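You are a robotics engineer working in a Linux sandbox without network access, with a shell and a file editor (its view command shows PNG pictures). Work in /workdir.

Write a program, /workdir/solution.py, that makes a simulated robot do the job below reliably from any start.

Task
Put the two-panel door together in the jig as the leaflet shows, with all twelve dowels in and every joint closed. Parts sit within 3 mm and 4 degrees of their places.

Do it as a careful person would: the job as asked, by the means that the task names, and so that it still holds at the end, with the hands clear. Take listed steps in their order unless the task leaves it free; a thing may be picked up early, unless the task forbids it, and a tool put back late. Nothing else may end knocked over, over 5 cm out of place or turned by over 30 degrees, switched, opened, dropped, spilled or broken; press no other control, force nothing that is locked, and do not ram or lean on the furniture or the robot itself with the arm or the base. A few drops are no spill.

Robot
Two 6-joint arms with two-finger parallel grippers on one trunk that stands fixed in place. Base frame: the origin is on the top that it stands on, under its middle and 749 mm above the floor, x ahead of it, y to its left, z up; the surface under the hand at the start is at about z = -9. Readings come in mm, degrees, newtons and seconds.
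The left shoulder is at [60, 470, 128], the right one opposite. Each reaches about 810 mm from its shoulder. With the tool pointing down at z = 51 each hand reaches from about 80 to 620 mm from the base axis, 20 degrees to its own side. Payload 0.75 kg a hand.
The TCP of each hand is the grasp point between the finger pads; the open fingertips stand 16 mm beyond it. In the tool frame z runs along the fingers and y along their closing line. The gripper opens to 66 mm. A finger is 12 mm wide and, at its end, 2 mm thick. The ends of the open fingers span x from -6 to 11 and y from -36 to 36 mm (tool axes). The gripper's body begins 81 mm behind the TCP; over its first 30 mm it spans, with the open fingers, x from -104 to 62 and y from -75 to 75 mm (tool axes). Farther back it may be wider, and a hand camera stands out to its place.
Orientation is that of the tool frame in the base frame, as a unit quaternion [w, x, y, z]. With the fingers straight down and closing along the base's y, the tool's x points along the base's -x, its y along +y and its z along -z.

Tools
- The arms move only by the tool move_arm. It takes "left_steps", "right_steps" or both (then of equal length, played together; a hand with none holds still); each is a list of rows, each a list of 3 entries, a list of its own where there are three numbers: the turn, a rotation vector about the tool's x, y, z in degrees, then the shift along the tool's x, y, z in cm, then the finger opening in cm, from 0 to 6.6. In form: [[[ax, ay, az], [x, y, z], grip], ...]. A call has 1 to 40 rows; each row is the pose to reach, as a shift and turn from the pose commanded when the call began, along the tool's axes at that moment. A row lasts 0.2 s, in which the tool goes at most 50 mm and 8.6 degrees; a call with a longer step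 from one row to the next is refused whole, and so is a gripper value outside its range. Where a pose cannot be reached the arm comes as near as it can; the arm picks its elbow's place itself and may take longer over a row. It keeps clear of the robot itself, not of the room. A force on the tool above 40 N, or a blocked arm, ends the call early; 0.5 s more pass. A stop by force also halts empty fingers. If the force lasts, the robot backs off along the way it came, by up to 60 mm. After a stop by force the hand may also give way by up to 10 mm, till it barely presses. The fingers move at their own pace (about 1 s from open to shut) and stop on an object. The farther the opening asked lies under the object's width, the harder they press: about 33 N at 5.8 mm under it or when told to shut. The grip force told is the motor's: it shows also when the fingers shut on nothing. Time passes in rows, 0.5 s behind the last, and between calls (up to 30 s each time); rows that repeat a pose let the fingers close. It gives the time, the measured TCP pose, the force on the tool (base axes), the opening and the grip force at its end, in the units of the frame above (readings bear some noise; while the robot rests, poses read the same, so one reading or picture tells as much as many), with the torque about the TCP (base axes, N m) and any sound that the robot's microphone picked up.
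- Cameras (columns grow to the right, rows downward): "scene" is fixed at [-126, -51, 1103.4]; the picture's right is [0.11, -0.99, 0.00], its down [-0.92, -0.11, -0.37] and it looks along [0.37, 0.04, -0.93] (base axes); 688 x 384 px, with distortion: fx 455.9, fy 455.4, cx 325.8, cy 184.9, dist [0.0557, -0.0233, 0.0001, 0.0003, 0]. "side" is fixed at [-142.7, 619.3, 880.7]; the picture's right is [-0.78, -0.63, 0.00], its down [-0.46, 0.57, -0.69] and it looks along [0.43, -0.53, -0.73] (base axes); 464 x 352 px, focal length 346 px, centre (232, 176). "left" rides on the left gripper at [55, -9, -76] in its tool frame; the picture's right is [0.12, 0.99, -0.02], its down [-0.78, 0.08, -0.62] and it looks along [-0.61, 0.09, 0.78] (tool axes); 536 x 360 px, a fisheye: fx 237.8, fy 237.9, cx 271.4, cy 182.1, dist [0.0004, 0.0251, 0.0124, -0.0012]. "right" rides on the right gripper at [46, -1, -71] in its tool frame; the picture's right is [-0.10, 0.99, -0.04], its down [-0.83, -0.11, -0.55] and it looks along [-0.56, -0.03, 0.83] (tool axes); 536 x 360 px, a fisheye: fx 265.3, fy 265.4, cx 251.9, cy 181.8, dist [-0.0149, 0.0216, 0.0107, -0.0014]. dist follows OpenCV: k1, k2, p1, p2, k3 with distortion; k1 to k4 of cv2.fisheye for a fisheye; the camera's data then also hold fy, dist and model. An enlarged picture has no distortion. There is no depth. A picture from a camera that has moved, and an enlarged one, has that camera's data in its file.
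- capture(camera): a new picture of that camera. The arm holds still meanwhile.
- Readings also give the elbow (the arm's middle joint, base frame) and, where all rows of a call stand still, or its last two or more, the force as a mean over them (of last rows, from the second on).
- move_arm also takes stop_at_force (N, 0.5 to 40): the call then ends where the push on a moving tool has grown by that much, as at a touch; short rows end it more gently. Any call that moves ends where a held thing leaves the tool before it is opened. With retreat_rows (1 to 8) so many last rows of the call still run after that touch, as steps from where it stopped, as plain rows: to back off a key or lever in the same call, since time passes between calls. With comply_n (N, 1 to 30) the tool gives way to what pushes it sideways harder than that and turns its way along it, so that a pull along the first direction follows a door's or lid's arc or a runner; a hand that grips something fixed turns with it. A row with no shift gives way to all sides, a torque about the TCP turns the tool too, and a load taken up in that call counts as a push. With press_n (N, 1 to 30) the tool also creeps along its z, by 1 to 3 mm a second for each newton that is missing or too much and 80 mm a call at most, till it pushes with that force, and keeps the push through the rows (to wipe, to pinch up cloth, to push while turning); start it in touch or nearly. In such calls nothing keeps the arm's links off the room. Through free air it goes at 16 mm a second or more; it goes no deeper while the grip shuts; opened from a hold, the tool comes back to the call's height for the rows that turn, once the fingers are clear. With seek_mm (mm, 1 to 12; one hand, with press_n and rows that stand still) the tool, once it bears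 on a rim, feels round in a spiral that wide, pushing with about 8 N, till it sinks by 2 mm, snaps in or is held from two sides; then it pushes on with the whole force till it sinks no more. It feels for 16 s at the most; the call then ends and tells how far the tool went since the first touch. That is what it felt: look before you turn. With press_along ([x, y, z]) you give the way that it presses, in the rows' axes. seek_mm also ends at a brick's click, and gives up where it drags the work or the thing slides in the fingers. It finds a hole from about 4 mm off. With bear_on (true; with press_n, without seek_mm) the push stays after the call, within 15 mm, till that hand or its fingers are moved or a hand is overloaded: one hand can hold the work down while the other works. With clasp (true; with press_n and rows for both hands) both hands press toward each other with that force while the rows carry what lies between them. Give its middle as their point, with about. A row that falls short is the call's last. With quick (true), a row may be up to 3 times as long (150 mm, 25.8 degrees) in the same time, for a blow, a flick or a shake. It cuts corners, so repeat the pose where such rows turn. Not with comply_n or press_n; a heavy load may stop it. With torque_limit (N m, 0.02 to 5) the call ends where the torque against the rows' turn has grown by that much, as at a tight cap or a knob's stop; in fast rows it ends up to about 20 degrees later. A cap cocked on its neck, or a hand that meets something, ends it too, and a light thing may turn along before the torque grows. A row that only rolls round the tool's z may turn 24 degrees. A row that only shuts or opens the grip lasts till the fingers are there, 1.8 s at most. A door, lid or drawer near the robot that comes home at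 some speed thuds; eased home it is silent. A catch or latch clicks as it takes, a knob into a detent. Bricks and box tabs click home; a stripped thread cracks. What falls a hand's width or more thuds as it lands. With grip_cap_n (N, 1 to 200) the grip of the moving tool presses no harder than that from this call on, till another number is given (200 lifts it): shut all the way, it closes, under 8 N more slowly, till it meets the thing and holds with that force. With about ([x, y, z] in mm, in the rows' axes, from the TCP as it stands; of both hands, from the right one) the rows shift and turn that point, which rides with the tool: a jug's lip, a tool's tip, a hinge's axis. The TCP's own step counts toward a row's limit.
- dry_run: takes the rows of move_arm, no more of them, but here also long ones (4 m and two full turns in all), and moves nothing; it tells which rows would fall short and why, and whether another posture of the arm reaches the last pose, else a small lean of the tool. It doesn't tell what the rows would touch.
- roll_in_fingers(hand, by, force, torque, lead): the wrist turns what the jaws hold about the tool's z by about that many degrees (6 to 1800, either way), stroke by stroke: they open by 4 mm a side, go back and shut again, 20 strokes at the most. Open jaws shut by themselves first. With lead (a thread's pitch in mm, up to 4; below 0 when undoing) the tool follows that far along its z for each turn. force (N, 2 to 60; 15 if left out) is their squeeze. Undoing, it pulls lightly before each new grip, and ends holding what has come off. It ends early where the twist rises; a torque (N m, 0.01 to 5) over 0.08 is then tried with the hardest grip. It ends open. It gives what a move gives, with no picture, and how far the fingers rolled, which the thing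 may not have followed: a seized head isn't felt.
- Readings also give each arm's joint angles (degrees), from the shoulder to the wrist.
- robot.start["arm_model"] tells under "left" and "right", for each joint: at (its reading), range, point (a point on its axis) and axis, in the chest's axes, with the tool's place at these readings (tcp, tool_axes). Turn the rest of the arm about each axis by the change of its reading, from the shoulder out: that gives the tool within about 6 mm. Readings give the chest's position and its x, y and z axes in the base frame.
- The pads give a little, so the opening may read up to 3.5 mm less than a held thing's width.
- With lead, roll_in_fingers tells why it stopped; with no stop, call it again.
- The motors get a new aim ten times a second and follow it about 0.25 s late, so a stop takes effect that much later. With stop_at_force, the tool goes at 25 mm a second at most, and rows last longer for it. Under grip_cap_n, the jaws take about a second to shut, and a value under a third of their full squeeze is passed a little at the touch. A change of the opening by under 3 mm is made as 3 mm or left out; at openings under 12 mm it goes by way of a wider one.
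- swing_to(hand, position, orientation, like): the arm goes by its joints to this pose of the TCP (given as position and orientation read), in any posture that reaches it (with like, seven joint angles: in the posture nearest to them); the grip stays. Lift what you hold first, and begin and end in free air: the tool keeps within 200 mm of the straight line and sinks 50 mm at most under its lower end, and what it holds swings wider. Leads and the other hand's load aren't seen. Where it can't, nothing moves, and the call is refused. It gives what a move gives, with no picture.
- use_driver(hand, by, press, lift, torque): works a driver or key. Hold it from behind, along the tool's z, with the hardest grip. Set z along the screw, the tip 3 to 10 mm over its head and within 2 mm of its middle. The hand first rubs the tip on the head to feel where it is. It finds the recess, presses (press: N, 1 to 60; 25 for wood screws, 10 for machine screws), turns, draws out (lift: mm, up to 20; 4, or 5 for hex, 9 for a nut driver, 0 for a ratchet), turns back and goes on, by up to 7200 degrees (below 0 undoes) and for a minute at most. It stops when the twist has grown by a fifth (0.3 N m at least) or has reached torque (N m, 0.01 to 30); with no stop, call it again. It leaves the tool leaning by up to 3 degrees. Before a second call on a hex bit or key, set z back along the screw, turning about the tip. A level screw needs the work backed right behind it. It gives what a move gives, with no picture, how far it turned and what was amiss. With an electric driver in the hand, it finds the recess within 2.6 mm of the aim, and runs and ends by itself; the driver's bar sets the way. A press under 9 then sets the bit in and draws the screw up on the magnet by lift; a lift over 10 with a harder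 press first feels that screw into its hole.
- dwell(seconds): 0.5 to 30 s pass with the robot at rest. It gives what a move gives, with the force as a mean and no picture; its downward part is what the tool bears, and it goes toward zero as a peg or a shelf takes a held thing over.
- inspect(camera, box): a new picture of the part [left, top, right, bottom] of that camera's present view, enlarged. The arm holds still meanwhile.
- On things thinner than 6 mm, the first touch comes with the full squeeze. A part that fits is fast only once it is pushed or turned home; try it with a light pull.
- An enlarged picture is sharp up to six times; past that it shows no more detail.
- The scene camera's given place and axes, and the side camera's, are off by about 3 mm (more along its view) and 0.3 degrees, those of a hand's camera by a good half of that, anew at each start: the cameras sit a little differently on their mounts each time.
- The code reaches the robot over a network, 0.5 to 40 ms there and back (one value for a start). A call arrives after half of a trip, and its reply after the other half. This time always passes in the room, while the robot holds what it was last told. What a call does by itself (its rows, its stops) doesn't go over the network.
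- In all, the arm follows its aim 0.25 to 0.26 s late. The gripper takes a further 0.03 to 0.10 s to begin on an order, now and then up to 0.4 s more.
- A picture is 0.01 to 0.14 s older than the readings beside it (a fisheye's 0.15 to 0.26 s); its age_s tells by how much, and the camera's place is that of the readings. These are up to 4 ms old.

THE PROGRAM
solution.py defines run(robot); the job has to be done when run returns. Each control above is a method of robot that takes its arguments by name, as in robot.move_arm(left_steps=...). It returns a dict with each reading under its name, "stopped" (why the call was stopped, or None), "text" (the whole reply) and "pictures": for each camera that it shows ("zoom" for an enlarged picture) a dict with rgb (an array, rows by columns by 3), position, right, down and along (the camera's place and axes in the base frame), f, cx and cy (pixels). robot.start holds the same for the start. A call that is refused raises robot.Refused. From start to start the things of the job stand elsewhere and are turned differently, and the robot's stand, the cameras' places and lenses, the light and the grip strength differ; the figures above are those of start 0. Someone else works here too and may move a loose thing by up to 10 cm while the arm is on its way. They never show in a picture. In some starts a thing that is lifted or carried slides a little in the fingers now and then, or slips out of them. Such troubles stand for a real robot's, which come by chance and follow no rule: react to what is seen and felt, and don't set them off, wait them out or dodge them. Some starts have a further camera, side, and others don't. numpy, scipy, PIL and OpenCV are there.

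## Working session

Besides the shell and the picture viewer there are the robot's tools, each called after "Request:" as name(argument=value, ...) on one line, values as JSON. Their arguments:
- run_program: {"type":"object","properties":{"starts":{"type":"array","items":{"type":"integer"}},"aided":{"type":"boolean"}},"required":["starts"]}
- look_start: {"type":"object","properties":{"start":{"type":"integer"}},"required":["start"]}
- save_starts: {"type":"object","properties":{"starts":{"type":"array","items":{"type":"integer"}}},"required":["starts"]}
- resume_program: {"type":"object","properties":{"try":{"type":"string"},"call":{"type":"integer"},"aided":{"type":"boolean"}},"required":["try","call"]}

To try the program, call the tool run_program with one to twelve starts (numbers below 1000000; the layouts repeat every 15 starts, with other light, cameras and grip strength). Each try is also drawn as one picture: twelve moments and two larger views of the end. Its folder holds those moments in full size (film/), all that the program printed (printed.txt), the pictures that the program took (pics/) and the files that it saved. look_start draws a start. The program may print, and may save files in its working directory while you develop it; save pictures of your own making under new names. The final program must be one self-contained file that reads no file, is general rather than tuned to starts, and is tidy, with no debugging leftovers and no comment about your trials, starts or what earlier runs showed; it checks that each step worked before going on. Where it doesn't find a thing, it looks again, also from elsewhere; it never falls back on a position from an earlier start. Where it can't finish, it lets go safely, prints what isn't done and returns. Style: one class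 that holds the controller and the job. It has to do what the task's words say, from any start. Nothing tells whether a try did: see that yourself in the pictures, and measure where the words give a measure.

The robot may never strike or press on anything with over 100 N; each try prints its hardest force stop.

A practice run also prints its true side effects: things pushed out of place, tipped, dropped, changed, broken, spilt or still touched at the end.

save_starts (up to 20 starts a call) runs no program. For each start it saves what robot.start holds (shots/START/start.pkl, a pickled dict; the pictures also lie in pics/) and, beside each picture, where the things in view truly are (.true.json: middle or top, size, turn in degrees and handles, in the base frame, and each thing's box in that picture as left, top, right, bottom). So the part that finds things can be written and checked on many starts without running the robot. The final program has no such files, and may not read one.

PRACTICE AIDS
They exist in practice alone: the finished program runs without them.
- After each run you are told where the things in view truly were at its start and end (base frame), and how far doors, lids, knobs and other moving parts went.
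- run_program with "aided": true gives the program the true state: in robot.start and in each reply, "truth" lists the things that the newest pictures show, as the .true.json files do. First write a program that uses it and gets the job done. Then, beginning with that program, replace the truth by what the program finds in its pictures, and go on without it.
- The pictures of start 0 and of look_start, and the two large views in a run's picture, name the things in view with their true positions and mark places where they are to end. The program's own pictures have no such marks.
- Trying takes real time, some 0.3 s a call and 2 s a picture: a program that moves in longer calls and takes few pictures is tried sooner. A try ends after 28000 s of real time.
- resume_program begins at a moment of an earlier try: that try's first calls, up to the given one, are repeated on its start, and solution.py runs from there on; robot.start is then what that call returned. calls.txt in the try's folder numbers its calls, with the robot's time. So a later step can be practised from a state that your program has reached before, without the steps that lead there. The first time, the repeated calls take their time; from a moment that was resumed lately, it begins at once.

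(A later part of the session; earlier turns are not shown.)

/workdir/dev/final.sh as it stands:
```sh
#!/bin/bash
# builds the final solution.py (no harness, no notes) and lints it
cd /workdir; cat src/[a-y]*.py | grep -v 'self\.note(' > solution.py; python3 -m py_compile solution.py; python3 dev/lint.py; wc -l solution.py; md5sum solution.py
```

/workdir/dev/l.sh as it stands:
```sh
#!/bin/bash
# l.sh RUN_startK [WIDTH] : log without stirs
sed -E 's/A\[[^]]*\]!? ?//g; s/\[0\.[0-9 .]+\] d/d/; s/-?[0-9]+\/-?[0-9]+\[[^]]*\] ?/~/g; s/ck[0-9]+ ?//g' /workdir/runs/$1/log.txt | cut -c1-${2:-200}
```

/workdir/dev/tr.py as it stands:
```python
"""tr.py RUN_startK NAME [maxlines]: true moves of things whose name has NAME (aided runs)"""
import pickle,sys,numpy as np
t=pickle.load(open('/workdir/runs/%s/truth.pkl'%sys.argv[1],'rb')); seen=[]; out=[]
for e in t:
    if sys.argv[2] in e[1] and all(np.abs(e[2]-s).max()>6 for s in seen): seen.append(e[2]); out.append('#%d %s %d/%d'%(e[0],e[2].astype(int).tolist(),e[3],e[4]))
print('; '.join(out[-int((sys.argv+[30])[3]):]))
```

Request:
run_program(starts=[191,192,193,194,195,196,197,198,199], aided=true)

```text
start 191: the program ran to its end; ended at 5187 s after 1626 calls; force stops 0; side effects: none; picture: runs/073_start191/film.png
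truly, at the start (base frame, mm): door stile middle [363.0, -48.0, 3.0], turned -95.0 degrees; door stile middle [215.0, 43.0, 3.0], turned -89.0 degrees; single-grooved rail middle [299.0, 281.0, 8.0], turned -95.0 degrees; twin-grooved rail middle [293.0, 354.0, 8.0], turned -92.0 degrees; single-grooved rail middle [283.0, 414.0, 8.0], turned -91.0 degrees; door panel middle [336.0, -352.0, 92.0], turned -92.0 degrees; door panel middle [400.0, -354.0, 92.0], turned -92.0 degrees; fluted dowel middle [203.0, -274.0, 16.0], turned -92.0 degrees; fluted dowel middle [202.0, -304.0, 16.0], turned -92.0 degrees; fluted dowel middle [202.0, -333.0, 16.0], turned -92.0 degrees; fluted dowel middle [201.0, -363.0, 16.0], turned -92.0 degrees; fluted dowel middle [200.0, -393.0, 16.0], turned -92.0 degrees; fluted dowel middle [199.0, -422.0, 16.0], turned -92.0 degrees; fluted dowel middle [237.0, -275.0, 16.0], turned -92.0 degrees; fluted dowel middle [236.0, -305.0, 16.0], turned -92.0 degrees; fluted dowel middle [235.0, -334.0, 16.0], turned -92.0 degrees
truly, at the end (base frame, mm): door stile middle [283.0, -5.0, 241.0], turned 88.0 degrees; door stile middle [283.0, -5.0, 22.0], turned 88.0 degrees; single-grooved rail middle [289.0, 171.0, 132.0], turned -92.0 degrees; twin-grooved rail middle [284.0, -5.0, 132.0], turned -91.0 degrees; single-grooved rail middle [278.0, -182.0, 132.0], turned 89.0 degrees; door panel middle [281.0, -93.0, 131.0], turned 88.0 degrees; door panel middle [286.0, 83.0, 131.0], turned -92.0 degrees
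Setback: the rail has slipped out of the left hand.
Setback: the stile has slipped out of the right hand.
Setback: the left arm has no free way back.
Setback: the left arm has no free way back.
   #1442 heard: thud
Setback: the stile has slipped out of the left hand.
done 19 real 5680 cpu 443

start 192: the program ran to its end; ended at 3425 s after 1238 calls; force stops 1, the hardest at 42 N; side effects: pd panel0 is still touched; picture: runs/073_start192/film.png
truly, at the start (base frame, mm): door stile middle [411.0, 48.0, -1.0], turned -86.0 degrees; door stile middle [211.0, -21.0, -1.0], turned -88.0 degrees; single-grooved rail middle [296.0, 305.0, 4.0], turned -88.0 degrees; twin-grooved rail middle [263.0, 449.0, 4.0], turned 93.0 degrees; single-grooved rail middle [254.0, 378.0, 4.0], turned 95.0 degrees; door panel middle [419.0, -314.0, 88.0], turned -83.0 degrees; door panel middle [482.0, -307.0, 88.0], turned -83.0 degrees; fluted dowel middle [276.0, -257.0, 12.0], turned -83.0 degrees; fluted dowel middle [280.0, -287.0, 12.0], turned -83.0 degrees; fluted dowel middle [283.0, -316.0, 12.0], turned -83.0 degrees; fluted dowel middle [287.0, -345.0, 12.0], turned -83.0 degrees; fluted dowel middle [290.0, -374.0, 12.0], turned -83.0 degrees; fluted dowel middle [294.0, -403.0, 12.0], turned -83.0 degrees; fluted dowel middle [309.0, -253.0, 12.0], turned -83.0 degrees; fluted dowel middle [313.0, -283.0, 12.0], turned -83.0 degrees; fluted dowel middle [316.0, -312.0, 12.0], turned -83.0 degrees
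truly, at the end (base frame, mm): door stile middle [315.0, 20.0, 18.0], turned -83.0 degrees; door stile middle [211.0, -21.0, -1.0], turned -88.0 degrees; single-grooved rail middle [294.0, 194.0, 127.0], turned -84.0 degrees; twin-grooved rail middle [315.0, 20.0, 127.0], turned 97.0 degrees; single-grooved rail middle [336.0, -154.0, 127.0], turned 97.0 degrees; door panel middle [525.0, -39.0, -8.0], turned -174.0 degrees; door panel middle [304.0, 106.0, 126.0], turned -83.0 degrees; door leaflet middle [586.0, 314.0, 126.0], turned -68.0 degrees
Setback: the stile has slipped out of the left hand.
   #806 heard: thud
Setback: the panel has slipped out of the right hand.
   #845 stopped in row 18 (right hand): the force on the tool passed its limit at 42 N (the readings are from after the stop); the commanded pose is now the measured one
Setback: the right arm was stopped: stopped in row 18 (right hand): the force on the tool passed its limit at 42 N (the readings are from after the stop); the commanded pose is now the measured one.
Setback: a panel is not where it was.
Setback: the finger does not get under the panel.
Setback: the finger does not get under the panel.
Setback: the finger does not get under the panel.
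Setback: the finger does not get under the panel.
Setback: the finger does not get under the panel.
 raise RuntimeError(f"the {seat.kind} does not get home")
RuntimeError: the panel does not get home

done 11 real 3303 cpu 341

start 193: the program ran to its end; ended at 5052 s after 1617 calls; force stops 1, the hardest at 40 N; side effects: none; picture: runs/073_start193/film.png
truly, at the start (base frame, mm): door stile middle [396.0, -54.0, 8.0], turned -89.0 degrees; door stile middle [225.0, 3.0, 8.0], turned -91.0 degrees; single-grooved rail middle [338.0, 351.0, 13.0], turned -98.0 degrees; twin-grooved rail middle [317.0, 272.0, 13.0], turned -97.0 degrees; single-grooved rail middle [348.0, 423.0, 13.0], turned -107.0 degrees; door panel middle [345.0, -354.0, 98.0], turned -94.0 degrees; door panel middle [408.0, -359.0, 98.0], turned -94.0 degrees; fluted dowel middle [213.0, -300.0, 21.0], turned -94.0 degrees; fluted dowel middle [211.0, -330.0, 21.0], turned -94.0 degrees; fluted dowel middle [209.0, -359.0, 21.0], turned -94.0 degrees; fluted dowel middle [207.0, -389.0, 21.0], turned -94.0 degrees; fluted dowel middle [205.0, -418.0, 21.0], turned -94.0 degrees; fluted dowel middle [245.0, -332.0, 21.0], turned -94.0 degrees; fluted dowel middle [243.0, -362.0, 21.0], turned -94.0 degrees; fluted dowel middle [241.0, -391.0, 21.0], turned -94.0 degrees; fluted dowel middle [238.0, -421.0, 21.0], turned -94.0 degrees
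truly, at the end (base frame, mm): door stile middle [306.0, -5.0, 247.0], turned -94.0 degrees; door stile middle [306.0, -5.0, 28.0], turned -94.0 degrees; single-grooved rail middle [319.0, 171.0, 137.0], turned -94.0 degrees; twin-grooved rail middle [306.0, -5.0, 137.0], turned -94.0 degrees; single-grooved rail middle [294.0, -181.0, 137.0], turned 85.0 degrees; door panel middle [300.0, -93.0, 136.0], turned -94.0 degrees; door panel middle [312.0, 82.0, 136.0], turned -94.0 degrees
Setback: the stile has slipped out of the left hand.
   #1059 stopped in row 2 (right hand): the force on the tool passed its limit at 40 N (the readings are from after the stop); the commanded pose is now the measured one
   #1383 heard: thud
Setback: the stile has slipped out of the right hand.
Setback: the stile has slipped out of the right hand.
done 19 real 5477 cpu 382

start 194: the program ran to its end; ended at 5814 s after 1809 calls; force stops 0; side effects: pd stile1 was dropped, not set down; pd stile0 was dropped, not set down; pd panel1 was dropped, not set down; picture: runs/073_start194/film.png
truly, at the start (base frame, mm): door stile middle [389.0, -57.0, 9.0], turned -84.0 degrees; door stile middle [182.0, -5.0, 8.0], turned -93.0 degrees; single-grooved rail middle [326.0, 314.0, 14.0], turned -96.0 degrees; twin-grooved rail middle [329.0, 392.0, 14.0], turned -88.0 degrees; single-grooved rail middle [327.0, 243.0, 14.0], turned -103.0 degrees; door panel middle [351.0, -389.0, 99.0], turned -93.0 degrees; door panel middle [415.0, -392.0, 99.0], turned -93.0 degrees; fluted dowel middle [219.0, -309.0, 22.0], turned -93.0 degrees; fluted dowel middle [218.0, -339.0, 22.0], turned -93.0 degrees; fluted dowel middle [216.0, -368.0, 22.0], turned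 -93.0 degrees; fluted dowel middle [215.0, -398.0, 22.0], turned -93.0 degrees; fluted dowel middle [214.0, -428.0, 22.0], turned -93.0 degrees; fluted dowel middle [212.0, -458.0, 22.0], turned -93.0 degrees; fluted dowel middle [253.0, -310.0, 22.0], turned -93.0 degrees; fluted dowel middle [252.0, -340.0, 22.0], turned -93.0 degrees; fluted dowel middle [250.0, -370.0, 22.0], turned -93.0 degrees
truly, at the end (base frame, mm): door stile middle [303.0, -42.0, 29.0], turned 87.0 degrees; door stile middle [303.0, -43.0, 250.0], turned 87.0 degrees; single-grooved rail middle [295.0, -220.0, 139.0], turned 88.0 degrees; twin-grooved rail middle [303.0, -42.0, 139.0], turned -92.0 degrees; single-grooved rail middle [311.0, 136.0, 139.0], turned -93.0 degrees; door panel middle [299.0, -132.0, 138.0], turned -93.0 degrees; door panel middle [307.0, 46.0, 138.0], turned 87.0 degrees
Setback: the stile has slipped out of the left hand.
   #821 heard: thud
Setback: the panel has slipped out of the right hand.
   #1415 heard: thud, thud
Setback: the stile has slipped out of the left hand.
   #1530 heard: thud, thud
Setback: the stile has slipped out of the left hand.
done 19 real 6107 cpu 505

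start 195: the program ran to its end; ended at 4712 s after 1460 calls; force stops 0; side effects: none; picture: runs/073_start195/film.png
truly, at the start (base frame, mm): door stile middle [368.0, -67.0, -1.0], turned -94.0 degrees; door stile middle [250.0, 0.0, 0.0], turned -94.0 degrees; single-grooved rail middle [347.0, 327.0, 5.0], turned 88.0 degrees; twin-grooved rail middle [324.0, 249.0, 5.0], turned 86.0 degrees; single-grooved rail middle [357.0, 397.0, 5.0], turned -89.0 degrees; door panel middle [354.0, -377.0, 84.0], turned -94.0 degrees; door panel middle [414.0, -381.0, 84.0], turned -94.0 degrees; fluted dowel middle [223.0, -297.0, 12.0], turned -94.0 degrees; fluted dowel middle [221.0, -325.0, 12.0], turned -94.0 degrees; fluted dowel middle [219.0, -353.0, 12.0], turned -94.0 degrees; fluted dowel middle [217.0, -381.0, 12.0], turned -94.0 degrees; fluted dowel middle [215.0, -409.0, 12.0], turned -94.0 degrees; fluted dowel middle [213.0, -436.0, 12.0], turned -94.0 degrees; fluted dowel middle [255.0, -299.0, 12.0], turned -94.0 degrees; fluted dowel middle [253.0, -327.0, 12.0], turned -94.0 degrees; fluted dowel middle [251.0, -355.0, 12.0], turned -94.0 degrees
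truly, at the end (base frame, mm): door stile middle [314.0, -27.0, 225.0], turned 86.0 degrees; door stile middle [314.0, -27.0, 18.0], turned 86.0 degrees; single-grooved rail middle [326.0, 139.0, 122.0], turned -94.0 degrees; twin-grooved rail middle [314.0, -27.0, 122.0], turned -95.0 degrees; single-grooved rail middle [302.0, -194.0, 122.0], turned 85.0 degrees; door panel middle [308.0, -111.0, 121.0], turned 86.0 degrees; door panel middle [320.0, 55.0, 121.0], turned -94.0 degrees; fluted dowel middle [315.0, -18.0, 40.0], turned -111.0 degrees; fluted dowel middle [314.0, -37.0, 38.0], turned -112.0 degrees; fluted dowel middle [327.0, 148.0, 39.0], turned 9.0 degrees; fluted dowel middle [325.0, 130.0, 38.0], turned 68.0 degrees; fluted dowel middle [303.0, -184.0, 39.0], turned -108.0 degrees; fluted dowel middle [301.0, -203.0, 38.0], turned 11.0 degrees; fluted dowel middle [315.0, -18.0, 202.0], turned 11.0 degrees; fluted dowel middle [313.0, -37.0, 202.0], turned 6.0 degrees; fluted dowel middle [327.0, 148.0, 202.0], turned -1.0 degrees
Setback: the stile has slipped out of the left hand.
   #611 heard: thud
Setback: the rail has slipped out of the left hand.
   #1212 heard: thud, thud
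Setback: the stile has slipped out of the right hand.
   #1276 heard: thud
Setback: the stile has slipped out of the left hand.
done 19 real 5256 cpu 427

start 196: the program ran to its end; ended at 4180 s after 1300 calls; force stops 0; side effects: none; picture: runs/073_start196/film.png
truly, at the start (base frame, mm): door stile middle [377.0, 22.0, 8.0], turned -98.0 degrees; door stile middle [199.0, 49.0, 8.0], turned -95.0 degrees; single-grooved rail middle [321.0, 267.0, 13.0], turned -103.0 degrees; twin-grooved rail middle [316.0, 354.0, 13.0], turned -92.0 degrees; single-grooved rail middle [334.0, 436.0, 13.0], turned -111.0 degrees; door panel middle [331.0, -344.0, 93.0], turned -95.0 degrees; door panel middle [396.0, -349.0, 93.0], turned -95.0 degrees; fluted dowel middle [201.0, -262.0, 21.0], turned -95.0 degrees; fluted dowel middle [199.0, -290.0, 21.0], turned -95.0 degrees; fluted dowel middle [197.0, -318.0, 21.0], turned -95.0 degrees; fluted dowel middle [194.0, -346.0, 21.0], turned -95.0 degrees; fluted dowel middle [192.0, -374.0, 21.0], turned -95.0 degrees; fluted dowel middle [190.0, -402.0, 21.0], turned -95.0 degrees; fluted dowel middle [233.0, -265.0, 21.0], turned -95.0 degrees; fluted dowel middle [231.0, -293.0, 21.0], turned -95.0 degrees; fluted dowel middle [228.0, -321.0, 21.0], turned -95.0 degrees
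truly, at the end (base frame, mm): door stile middle [295.0, 6.0, 27.0], turned 85.0 degrees; door stile middle [197.0, 49.0, 8.0], turned -96.0 degrees; single-grooved rail middle [321.0, 267.0, 13.0], turned -103.0 degrees; twin-grooved rail middle [295.0, 6.0, 131.0], turned -95.0 degrees; single-grooved rail middle [235.0, 32.0, 5.0], turned 174.0 degrees; door panel middle [331.0, -344.0, 93.0], turned -95.0 degrees; door panel middle [396.0, -349.0, 93.0], turned -95.0 degrees; fluted dowel middle [310.0, 182.0, 47.0], turned 38.0 degrees; fluted dowel middle [308.0, 164.0, 47.0], turned 54.0 degrees
   #58 heard: thud
Setback: the stile has slipped out of the right hand.
   #723 heard: thud
Setback: the rail has slipped out of the left hand.
  raise RuntimeError(f"the {seat.kind} does not get home")
RuntimeError: the rail does not get home

done 8 real 3541 cpu 479

start 197: the program ran to its end; ended at 5965 s after 1791 calls; force stops 0; side effects: none; picture: runs/073_start197/film.png
truly, at the start (base frame, mm): door stile middle [428.0, -43.0, -2.0], turned -73.0 degrees; door stile middle [217.0, -56.0, -1.0], turned -94.0 degrees; single-grooved rail middle [334.0, 239.0, 4.0], turned -80.0 degrees; twin-grooved rail middle [303.0, 310.0, 4.0], turned -89.0 degrees; single-grooved rail middle [298.0, 395.0, 4.0], turned -73.0 degrees; door panel middle [375.0, -372.0, 87.0], turned -90.0 degrees; door panel middle [443.0, -372.0, 87.0], turned -90.0 degrees; fluted dowel middle [245.0, -300.0, 12.0], turned -90.0 degrees; fluted dowel middle [245.0, -329.0, 12.0], turned -90.0 degrees; fluted dowel middle [245.0, -358.0, 12.0], turned -90.0 degrees; fluted dowel middle [245.0, -387.0, 12.0], turned -90.0 degrees; fluted dowel middle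 [246.0, -415.0, 12.0], turned -90.0 degrees; fluted dowel middle [246.0, -444.0, 12.0], turned -90.0 degrees; fluted dowel middle [278.0, -300.0, 12.0], turned -90.0 degrees; fluted dowel middle [278.0, -329.0, 12.0], turned -90.0 degrees; fluted dowel middle [278.0, -358.0, 12.0], turned -90.0 degrees
truly, at the end (base frame, mm): door stile middle [316.0, -27.0, 233.0], turned -90.0 degrees; door stile middle [316.0, -27.0, 19.0], turned 90.0 degrees; single-grooved rail middle [315.0, 145.0, 126.0], turned -89.0 degrees; twin-grooved rail middle [316.0, -27.0, 126.0], turned -90.0 degrees; single-grooved rail middle [316.0, -200.0, 126.0], turned 91.0 degrees; door panel middle [316.0, -114.0, 125.0], turned -90.0 degrees; door panel middle [316.0, 59.0, 125.0], turned -90.0 degrees; fluted dowel middle [316.0, -17.0, 39.0], turned -119.0 degrees; fluted dowel middle [316.0, -37.0, 39.0], turned -108.0 degrees; fluted dowel middle [315.0, 155.0, 39.0], turned 15.0 degrees; fluted dowel middle [316.0, 136.0, 39.0], turned 49.0 degrees; fluted dowel middle [316.0, -17.0, 209.0], turned -136.0 degrees; fluted dowel middle [316.0, -37.0, 209.0], turned -88.0 degrees; fluted dowel middle [315.0, 155.0, 209.0], turned 137.0 degrees; fluted dowel middle [316.0, 136.0, 209.0], turned 40.0 degrees; fluted dowel middle [316.0, -191.0, 209.0], turned -77.0 degrees
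Setback: the stile has slipped out of the right hand.
Setback: the rail has slipped out of the left hand.
   #1342 heard: thud
Setback: the stile has slipped out of the right hand.
   #1384 heard: thud
Setback: the stile has slipped out of the right hand.
Setback: the right arm has no free way back.
Setback: the right arm has no free way back.
Setback: the right arm has no free way back.
Setback: the right arm has no free way back.
Setback: the right arm has no free way back.
Setback: the stile has shifted in the fingers.
Setback: the right hand cannot reach its aim.
done 19 real 6655 cpu 625

start 198: the program ran to its end; ended at 5192 s after 1626 calls; force stops 0; side effects: none; picture: runs/073_start198/film.png
truly, at the start (base frame, mm): door stile middle [378.0, 1.0, 6.0], turned -93.0 degrees; door stile middle [205.0, -15.0, 6.0], turned -91.0 degrees; single-grooved rail middle [317.0, 354.0, 11.0], turned 78.0 degrees; twin-grooved rail middle [305.0, 273.0, 11.0], turned 78.0 degrees; single-grooved rail middle [301.0, 415.0, 11.0], turned -101.0 degrees; door panel middle [337.0, -340.0, 95.0], turned -93.0 degrees; door panel middle [400.0, -343.0, 95.0], turned -93.0 degrees; fluted dowel middle [205.0, -261.0, 19.0], turned -93.0 degrees; fluted dowel middle [204.0, -290.0, 19.0], turned -93.0 degrees; fluted dowel middle [203.0, -319.0, 19.0], turned -93.0 degrees; fluted dowel middle [201.0, -349.0, 19.0], turned -93.0 degrees; fluted dowel middle [200.0, -378.0, 19.0], turned -93.0 degrees; fluted dowel middle [199.0, -408.0, 19.0], turned -93.0 degrees; fluted dowel middle [239.0, -262.0, 19.0], turned -93.0 degrees; fluted dowel middle [237.0, -291.0, 19.0], turned -93.0 degrees; fluted dowel middle [236.0, -321.0, 19.0],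 turned -93.0 degrees
truly, at the end (base frame, mm): door stile middle [288.0, 8.0, 244.0], turned -93.0 degrees; door stile middle [289.0, 7.0, 25.0], turned -93.0 degrees; single-grooved rail middle [281.0, -168.0, 134.0], turned 87.0 degrees; twin-grooved rail middle [289.0, 7.0, 134.0], turned 87.0 degrees; single-grooved rail middle [297.0, 183.0, 134.0], turned -93.0 degrees; door panel middle [285.0, -81.0, 133.0], turned -93.0 degrees; door panel middle [293.0, 96.0, 133.0], turned -92.0 degrees; fluted dowel middle [289.0, 17.0, 47.0], turned -107.0 degrees; fluted dowel middle [289.0, -2.0, 47.0], turned 37.0 degrees; fluted dowel middle [289.0, 17.0, 220.0], turned -17.0 degrees; fluted dowel middle [288.0, -2.0, 220.0], turned 42.0 degrees; fluted dowel middle [297.0, 193.0, 220.0], turned 99.0 degrees
   #68 heard: thud
Setback: the stile has slipped out of the right hand.
   #548 heard: thud
Setback: the twin has slipped out of the left hand.
Setback: a panel is not where it was.
   #1332 heard: thud, thud
Setback: the stile has slipped out of the right hand.
   #1447 heard: thud
Setback: the stile has slipped out of the left hand.
done 19 real 5370 cpu 500

start 199: the program ran to its end; ended at 5368 s after 1678 calls; force stops 0; side effects: none; picture: runs/073_start199/film.png
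truly, at the start (base frame, mm): door stile middle [407.0, 44.0, 6.0], turned -105.0 degrees; door stile middle [174.0, -4.0, 7.0], turned -94.0 degrees; single-grooved rail middle [295.0, 379.0, 12.0], turned 83.0 degrees; twin-grooved rail middle [308.0, 313.0, 12.0], turned 84.0 degrees; single-grooved rail middle [318.0, 442.0, 12.0], turned -101.0 degrees; door panel middle [331.0, -323.0, 94.0], turned -93.0 degrees; door panel middle [393.0, -326.0, 94.0], turned -93.0 degrees; fluted dowel middle [200.0, -243.0, 20.0], turned -93.0 degrees; fluted dowel middle [198.0, -272.0, 20.0], turned -93.0 degrees; fluted dowel middle [197.0, -301.0, 20.0], turned -93.0 degrees; fluted dowel middle [195.0, -330.0, 20.0], turned -93.0 degrees; fluted dowel middle [194.0, -358.0, 20.0], turned -93.0 degrees; fluted dowel middle [192.0, -387.0, 20.0], turned -93.0 degrees; fluted dowel middle [233.0, -245.0, 20.0], turned -93.0 degrees; fluted dowel middle [231.0, -274.0, 20.0], turned -93.0 degrees; fluted dowel middle [230.0, -303.0, 20.0], turned -93.0 degrees
truly, at the end (base frame, mm): door stile middle [286.0, 25.0, 240.0], turned -93.0 degrees; door stile middle [286.0, 25.0, 26.0], turned 87.0 degrees; single-grooved rail middle [276.0, -147.0, 133.0], turned 86.0 degrees; twin-grooved rail middle [287.0, 25.0, 133.0], turned 86.0 degrees; single-grooved rail middle [296.0, 197.0, 133.0], turned -93.0 degrees; door panel middle [282.0, -61.0, 132.0], turned -93.0 degrees; door panel middle [291.0, 112.0, 132.0], turned -93.0 degrees; fluted dowel middle [287.0, 35.0, 47.0], turned -170.0 degrees; fluted dowel middle [286.0, 15.0, 47.0], turned 11.0 degrees; fluted dowel middle [297.0, 207.0, 47.0], turned 44.0 degrees; fluted dowel middle [296.0, 188.0, 47.0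], turned 38.0 degrees; fluted dowel middle [277.0, -138.0, 47.0], turned -170.0 degrees; fluted dowel middle [276.0, -157.0, 47.0], turned -111.0 degrees; fluted dowel middle [287.0, 35.0, 216.0], turned 10.0 degrees; fluted dowel middle [286.0, 15.0, 218.0], turned 43.0 degrees; fluted dowel middle [297.0, 207.0, 216.0], turned 69.0 degrees
Setback: the stile has slipped out of the right hand.
   #737 heard: thud
Setback: the rail has slipped out of the left hand.
   #1351 heard: thud
Setback: the stile has slipped out of the left hand.
   #1396 heard: thud, thud
Setback: the stile has slipped out of the right hand.
done 19 real 5539 cpu 466
```

```bash
cd /workdir; dev/l.sh 073_start196 160 | sed -n '/== 8/,$p' | grep -v "pale\|seek" | head -60; python3 dev/tr.py 073_start196 single | tail -20 | cut -c1-200
```

```text
== 8 rail t=2320 
#713 last_look 0.98 d [0.3 0.6 0.6 -0.1 0.1 0.4] 
DROP #722 rail [251 60 271.]

SETBACK #724 the rail has slipped out of the left hand ['advance', 'hand_over', 'travel', 'go', 'follow', 'check_grips']
lean7 57 97 97 [-0.3 -0.2 -0.4] 
#732 roll s94 t47 s75 r82 p98 p98 lean7 60 97 97 [-0.3 -0.2 -0.4] 
#739 roll s97 t50 s74 r77 p98 p98 
FOUND rail [236 -13 3 172 0 90.] None 
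#758 drag [253 -15 8.] [0 60 0.] 
#764 last_look 0.94 d [0.1 0.1 0 -0.1 0 0.4] ~
#776 roll s97 t95 s84 r83 p98 p98 
#785 roll s97 t95 s76 r77 p98 p98 
FOUND rail [236 -3 3 172 0 90.] None 
#802 drag [246 68 9.] [0 30 0.] 
#809 last_look 0.91 d [0.1 -0.2 -0.1 0.3 0.1 0.4] ~
#819 roll s95 t95 s68 r77 p98 p98 
#827 roll s97 t97 s73 r75 p98 p98 
FOUND rail [237 -1 3 173 0 90.] None 
#842 drag [246 70 9.] [-11 28 0.] 
#848 last_look 0.96 d [0.1 -0.1 0 0.1 0 0.5] ~
#858 roll s96 t96 s68 r76 p98 p98 
#866 roll s97 t97 s76 r77 p98 p98 
FOUND rail [236 3 3 173 0 90.] None 
#882 drag [236 3 8.] [-11 -28 0.] 
#888 last_look 0.95 d [0.2 0 0.2 -0.1 0.1 0.3] ~
#898 roll s95 t94 s78 r76 p98 p98 
#906 roll s97 t96 s75 r76 p98 p98 
FOUND rail [235 0 3 173 0 90.] None 
#921 drag [235 0 9.] [0 60 0.] 
#926 last_look 0.95 d [0.1 0 0.1 0 0 0.2] ~
#937 roll s97 t92 s80 r78 p98 p98 
#948 roll s96 t95 s75 r76 p98 p98 
FOUND rail [235 9 3 173 0 90.] None 
#964 drag [235 9 9.] [0 30 0.] 
#970 last_look 0.95 d [0 0 0.4 -0.2 -0.2 -0.] ~
#980 roll s96 t93 s81 r76 p98 p98 
#988 roll s97 t92 s73 r77 p98 p98 
FOUND rail [236 12 3 173 0 90.] None 
#1005 drag [244 84 9.] [0 30 0.] 
#1009 last_look 0.97 d [-0.1 -0.1 -0.3 -0.3 0 -0.3] ~
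#1019 roll s96 t94 s70 r74 p98 p97 
#1028 roll s98 t97 s75 r78 p98 p98 
FOUND rail [236 17 3 -6 0 90.] None 
#1044 drag [236 17 8.] [-11 -28 0.] 
#1049 last_look 0.95 d [0.2 0 -0.1 0 0 -0.1] ~lean7 64 98 98 [-0.3 -0.2 -0.4] 
#1059 roll s93 t54 s74 r75 p98 p98 
#1068 roll s97 t61 s72 r76 p98 p98 
FOUND rail [234 15 3 174 -1 90.] None 
#1082 drag [242 86 9.] [0 30 0.] 
#1086 last_look 0.96 d [-0.8 -0.3 0.2 0.2 0.1 -0.3] ~lean7 67 96 96 [-0.3 -0.2 -0.4] 
#1096 roll s95 t57 s68 r72 p97 p95 lean7 68 98 98 [-0.3 -0.2 -0.4] 
#1104 roll s97 t58 s70 r76 p98 p98 
FOUND rail [235 19 3 174 0 90.] None 
#1119 drag [235 19 9.] [0 30 0.] 
#1124 last_look 0.95 d [-0.3 0 0.2 -0.1 -0.1 0.2] ~
#1134 roll s98 t60 s66 r80 p98 p98 lean7 67 97 97 [-0.3 -0.2 -0.4] 
#1143 roll s96 t57 s68 r75 p98 p98 
FOUND rail [235 22 3 174 0 90.] None 
#1160 drag [235 22 9.] [0 30 0.] 
#1 [321, 267, 13] -103/90; #1 [334, 436, 13] -111/90; #717 [331, 434, 59] -111/90; #722 [249, 58, 273] -171/120; #723 [235, -14, 5] 172/90; #766 [235, -4, 5] 172/90; #928 [234, 8, 5] 173/90; #1011 [23
```

```bash
cd /workdir && sed -n '/== 11/,$p' runs/073_start192/log.txt | grep -v "pale\|seek\|roll" | sed -E 's/A\[[^]]*\]!? ?//g; s/\[0\.[0-9 .]+\] d/d/' | cut -c1-220 | head -50
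```

```text
== 11 panel t=2459 
#800 last_look 0.97 d [-0.3 -0.1 -0.9 -0.3 0.6 0.] ck804 
DROP #805 panel [402 -132 336.]

SETBACK #807 the panel has slipped out of the right hand ['advance', 'put', 'travel', 'go', 'follow', 'check_grips']
ck807 
FOUND panel [539 -313 14 -151 -12 85.] None ck837 
#837 scoop right -0.1 [473 -354 42.] False 0 
#840 last_look 0.97 d [-0.2 0.2 0.3 0.3 0.1 -0.3] 0/21[-4.6 -6 2.9] 
SETBACK #845 the right arm was stopped: stopped in row 18 (right hand): the force on the tool passed its limit at 42 N (the readings are from after the stop); the commanded pose is now the measured one ['advance', 'work_
ck845 lean7 66 87 87 87 [0.5 -0.1 0.2] lean9 55 93 92 94 [0.4 0.1 -0.1] lean10 58 97 92 97 92 [0.6 0.2 0.] 
#853 drag [540 -312 17.] [42 42 0.] 
#858 last_look 0.35 d [-0.1 0.5 -1 -0.8 -2.7 -1.9] 
SETBACK #858 a panel is not where it was ['advance', 'work_free', 'drag', 'hover', 'last_look', 'vouch']
ck858 lean9 57 94 94 94 [0.4 0.1 -0.1] 
FOUND panel [553 -306 12 25 12 94.] None ck888 
#888 drag [553 -306 14.] [23 55 0.] 
#892 last_look 0.97 d [0.2 0.1 -0.1 0.1 0 0.1] 4/1[-2 -4.3 -6.] ck895 ck895 lean7 69 89 89 88 [0.5 -0.1 0.2] lean9 55 93 94 94 [0.4 0.1 -0.1] lean10 58 97 97 92 92 [0.6 0.2 0.] 
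FOUND panel [564 -275 8 12 13 90.] None ck922 
#922 drag [564 -275 11.] [23 55 0.] 
#926 last_look 0.98 d [0 -0.5 0.2 0 -0.1 -0.1] 4/0[-2.2 -2.6 -6.6] ck929 ck929 lean9 55 94 93 94 [0.4 0.1 -0.1] lean10 58 97 92 92 86 [0.6 0.2 0.] 
FOUND panel [572 -268 -7 7 0 91.] None ck956 
#956 drag [581 -346 -6.] [23 55 0.] 
#959 last_look 0.95 d [0.6 -0.2 -1.8 -0.3 0.3 0.4] 4/4[0.4 -5.6 0.9] ck962 ck962 lean7 67 89 89 89 [0.5 -0.1 0.2] lean9 55 95 94 95 [0.4 0.1 -0.1] lean10 58 97 97 92 86 [0.6 0.2 0.] 
FOUND panel [590 -229 -7 9 1 90.] None ck989 
#989 drag [590 -229 -5.] [-23 55 0.] 
#993 last_look 0.98 d [-0.3 0 -1 -0.2 0 1.] 4/5[5 -9.2 0.4] ck996 ck996 lean7 68 89 89 88 [0.5 -0.1 0.2] lean9 55 95 94 94 [0.4 0.1 -0.1] lean10 58 97 97 97 97 [0.6 0.2 0.] 
FOUND panel [579 -197 -8 9 1 90.] None ck1024 
#1024 drag [579 -197 -5.] [-23 55 0.] 
#1027 last_look 0.98 d [-0.5 0.4 -0.9 -0.3 -0.2 0.6] 4/7[7.9 -11.8 0.3] ck1030 ck1030 lean7 68 88 88 88 [0.5 -0.1 0.2] lean9 55 94 96 94 [0.4 0.1 -0.1] lean10 58 97 97 97 92 [0.6 0.2 0.] 
FOUND panel [567 -159 -8 -171 0 90.] None ck1058 
#1058 drag [567 -159 -5.] [-23 55 0.] 
#1061 last_look 0.98 d [0.4 0.3 0.8 0.6 -0.1 -0.3] 4/6[4.7 -10.7 0.7] ck1064 ck1064 lean7 68 88 88 88 [0.5 -0.1 0.2] lean9 55 94 94 95 [0.4 0.1 -0.1] lean10 63 97 97 97 97 [0.6 0.2 0.] 
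FOUND panel [549 -118 -7 -171 0 90.] None ck1093 
#1093 drag [536 -41 -4.] [-23 55 0.] 
#1096 last_look 0.95 d [0.1 -0.1 0.5 0.5 0.1 -0.] 4/5[7.8 -9.5 -0.1] ck1099 ck1099 lean7 67 90 90 90 [0.5 -0.1 0.2] lean9 55 92 92 90 [0.4 0.1 -0.1] lean10 63 97 97 97 86 [0.6 0.2 0.] 
FOUND panel [535 -81 -7 -172 0 90.] None ck1128 
#1128 scoop right -1.4 [550 -166 13.] True 1 
#1132 last_look 0.98 d [0 -1.2 1.6 0.6 0.1 0.] 
#1138 last_look 0.98 d [0.5 1.4 -2.2 -0.2 -0.1 -0.] 10/11[-0.4 0.2 1.] 0/2[5.2 -12.1 -0.3] 
SETBACK #1142 the finger does not get under the panel ['advance', 'work_free', 'scoop']
ck1142 lean7 67 88 88 88 [0.5 -0.1 0.2] lean9 55 93 93 95 [0.4 0.1 -0.1] lean10 58 97 92 97 92 [0.6 0.2 0.] 
#1152 scoop right -1.6 [550 -167 13.] True 1 
#1154 last_look 0.92 d [-1.1 -0.6 12.4 -0.4 -0.5 0.] 
#1158 last_look 0.98 d [0.6 0.6 0.7 0.4 0.1 -0.] 10/14[1 0.2 1.3] 0/3[7.4 -10.5 -0.1] 
SETBACK #1162 the finger does not get under the panel ['advance', 'work_free', 'scoop']
ck1162 lean7 69 88 88 89 [0.5 -0.1 0.2] lean9 55 94 94 96 [0.4 0.1 -0.1] lean10 58 97 97 97 86 [0.6 0.2 0.] 
#1172 scoop right -1.2 [548 -154 13.] True 1 
#1174 last_look 0.91 d [0.2 -1 8.9 -0.5 0.1 -0.] 
#1180 last_look 0.96 d [0 0.2 0.5 -0.3 0 0.1] 10/13[0.2 -0.8 0.9] 0/5[5.2 -10.1 2.] 
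```

```bash
cd /workdir && dev/final.sh && cp solution.py final_B.py && md5sum solution.py && wc -l solution.py && grep -n "open(\|pickle\|truth\|induce" solution.py | head
```

```text
unused in obstacles {'group'}
never read set() undefined set()
attrs never read set()
long [] classes 1
blank runs [] over120 0
2642 solution.py
30fc187813a32afbbff7ab40b6b46dad  solution.py
30fc187813a32afbbff7ab40b6b46dad  solution.py
2642 solution.py
```

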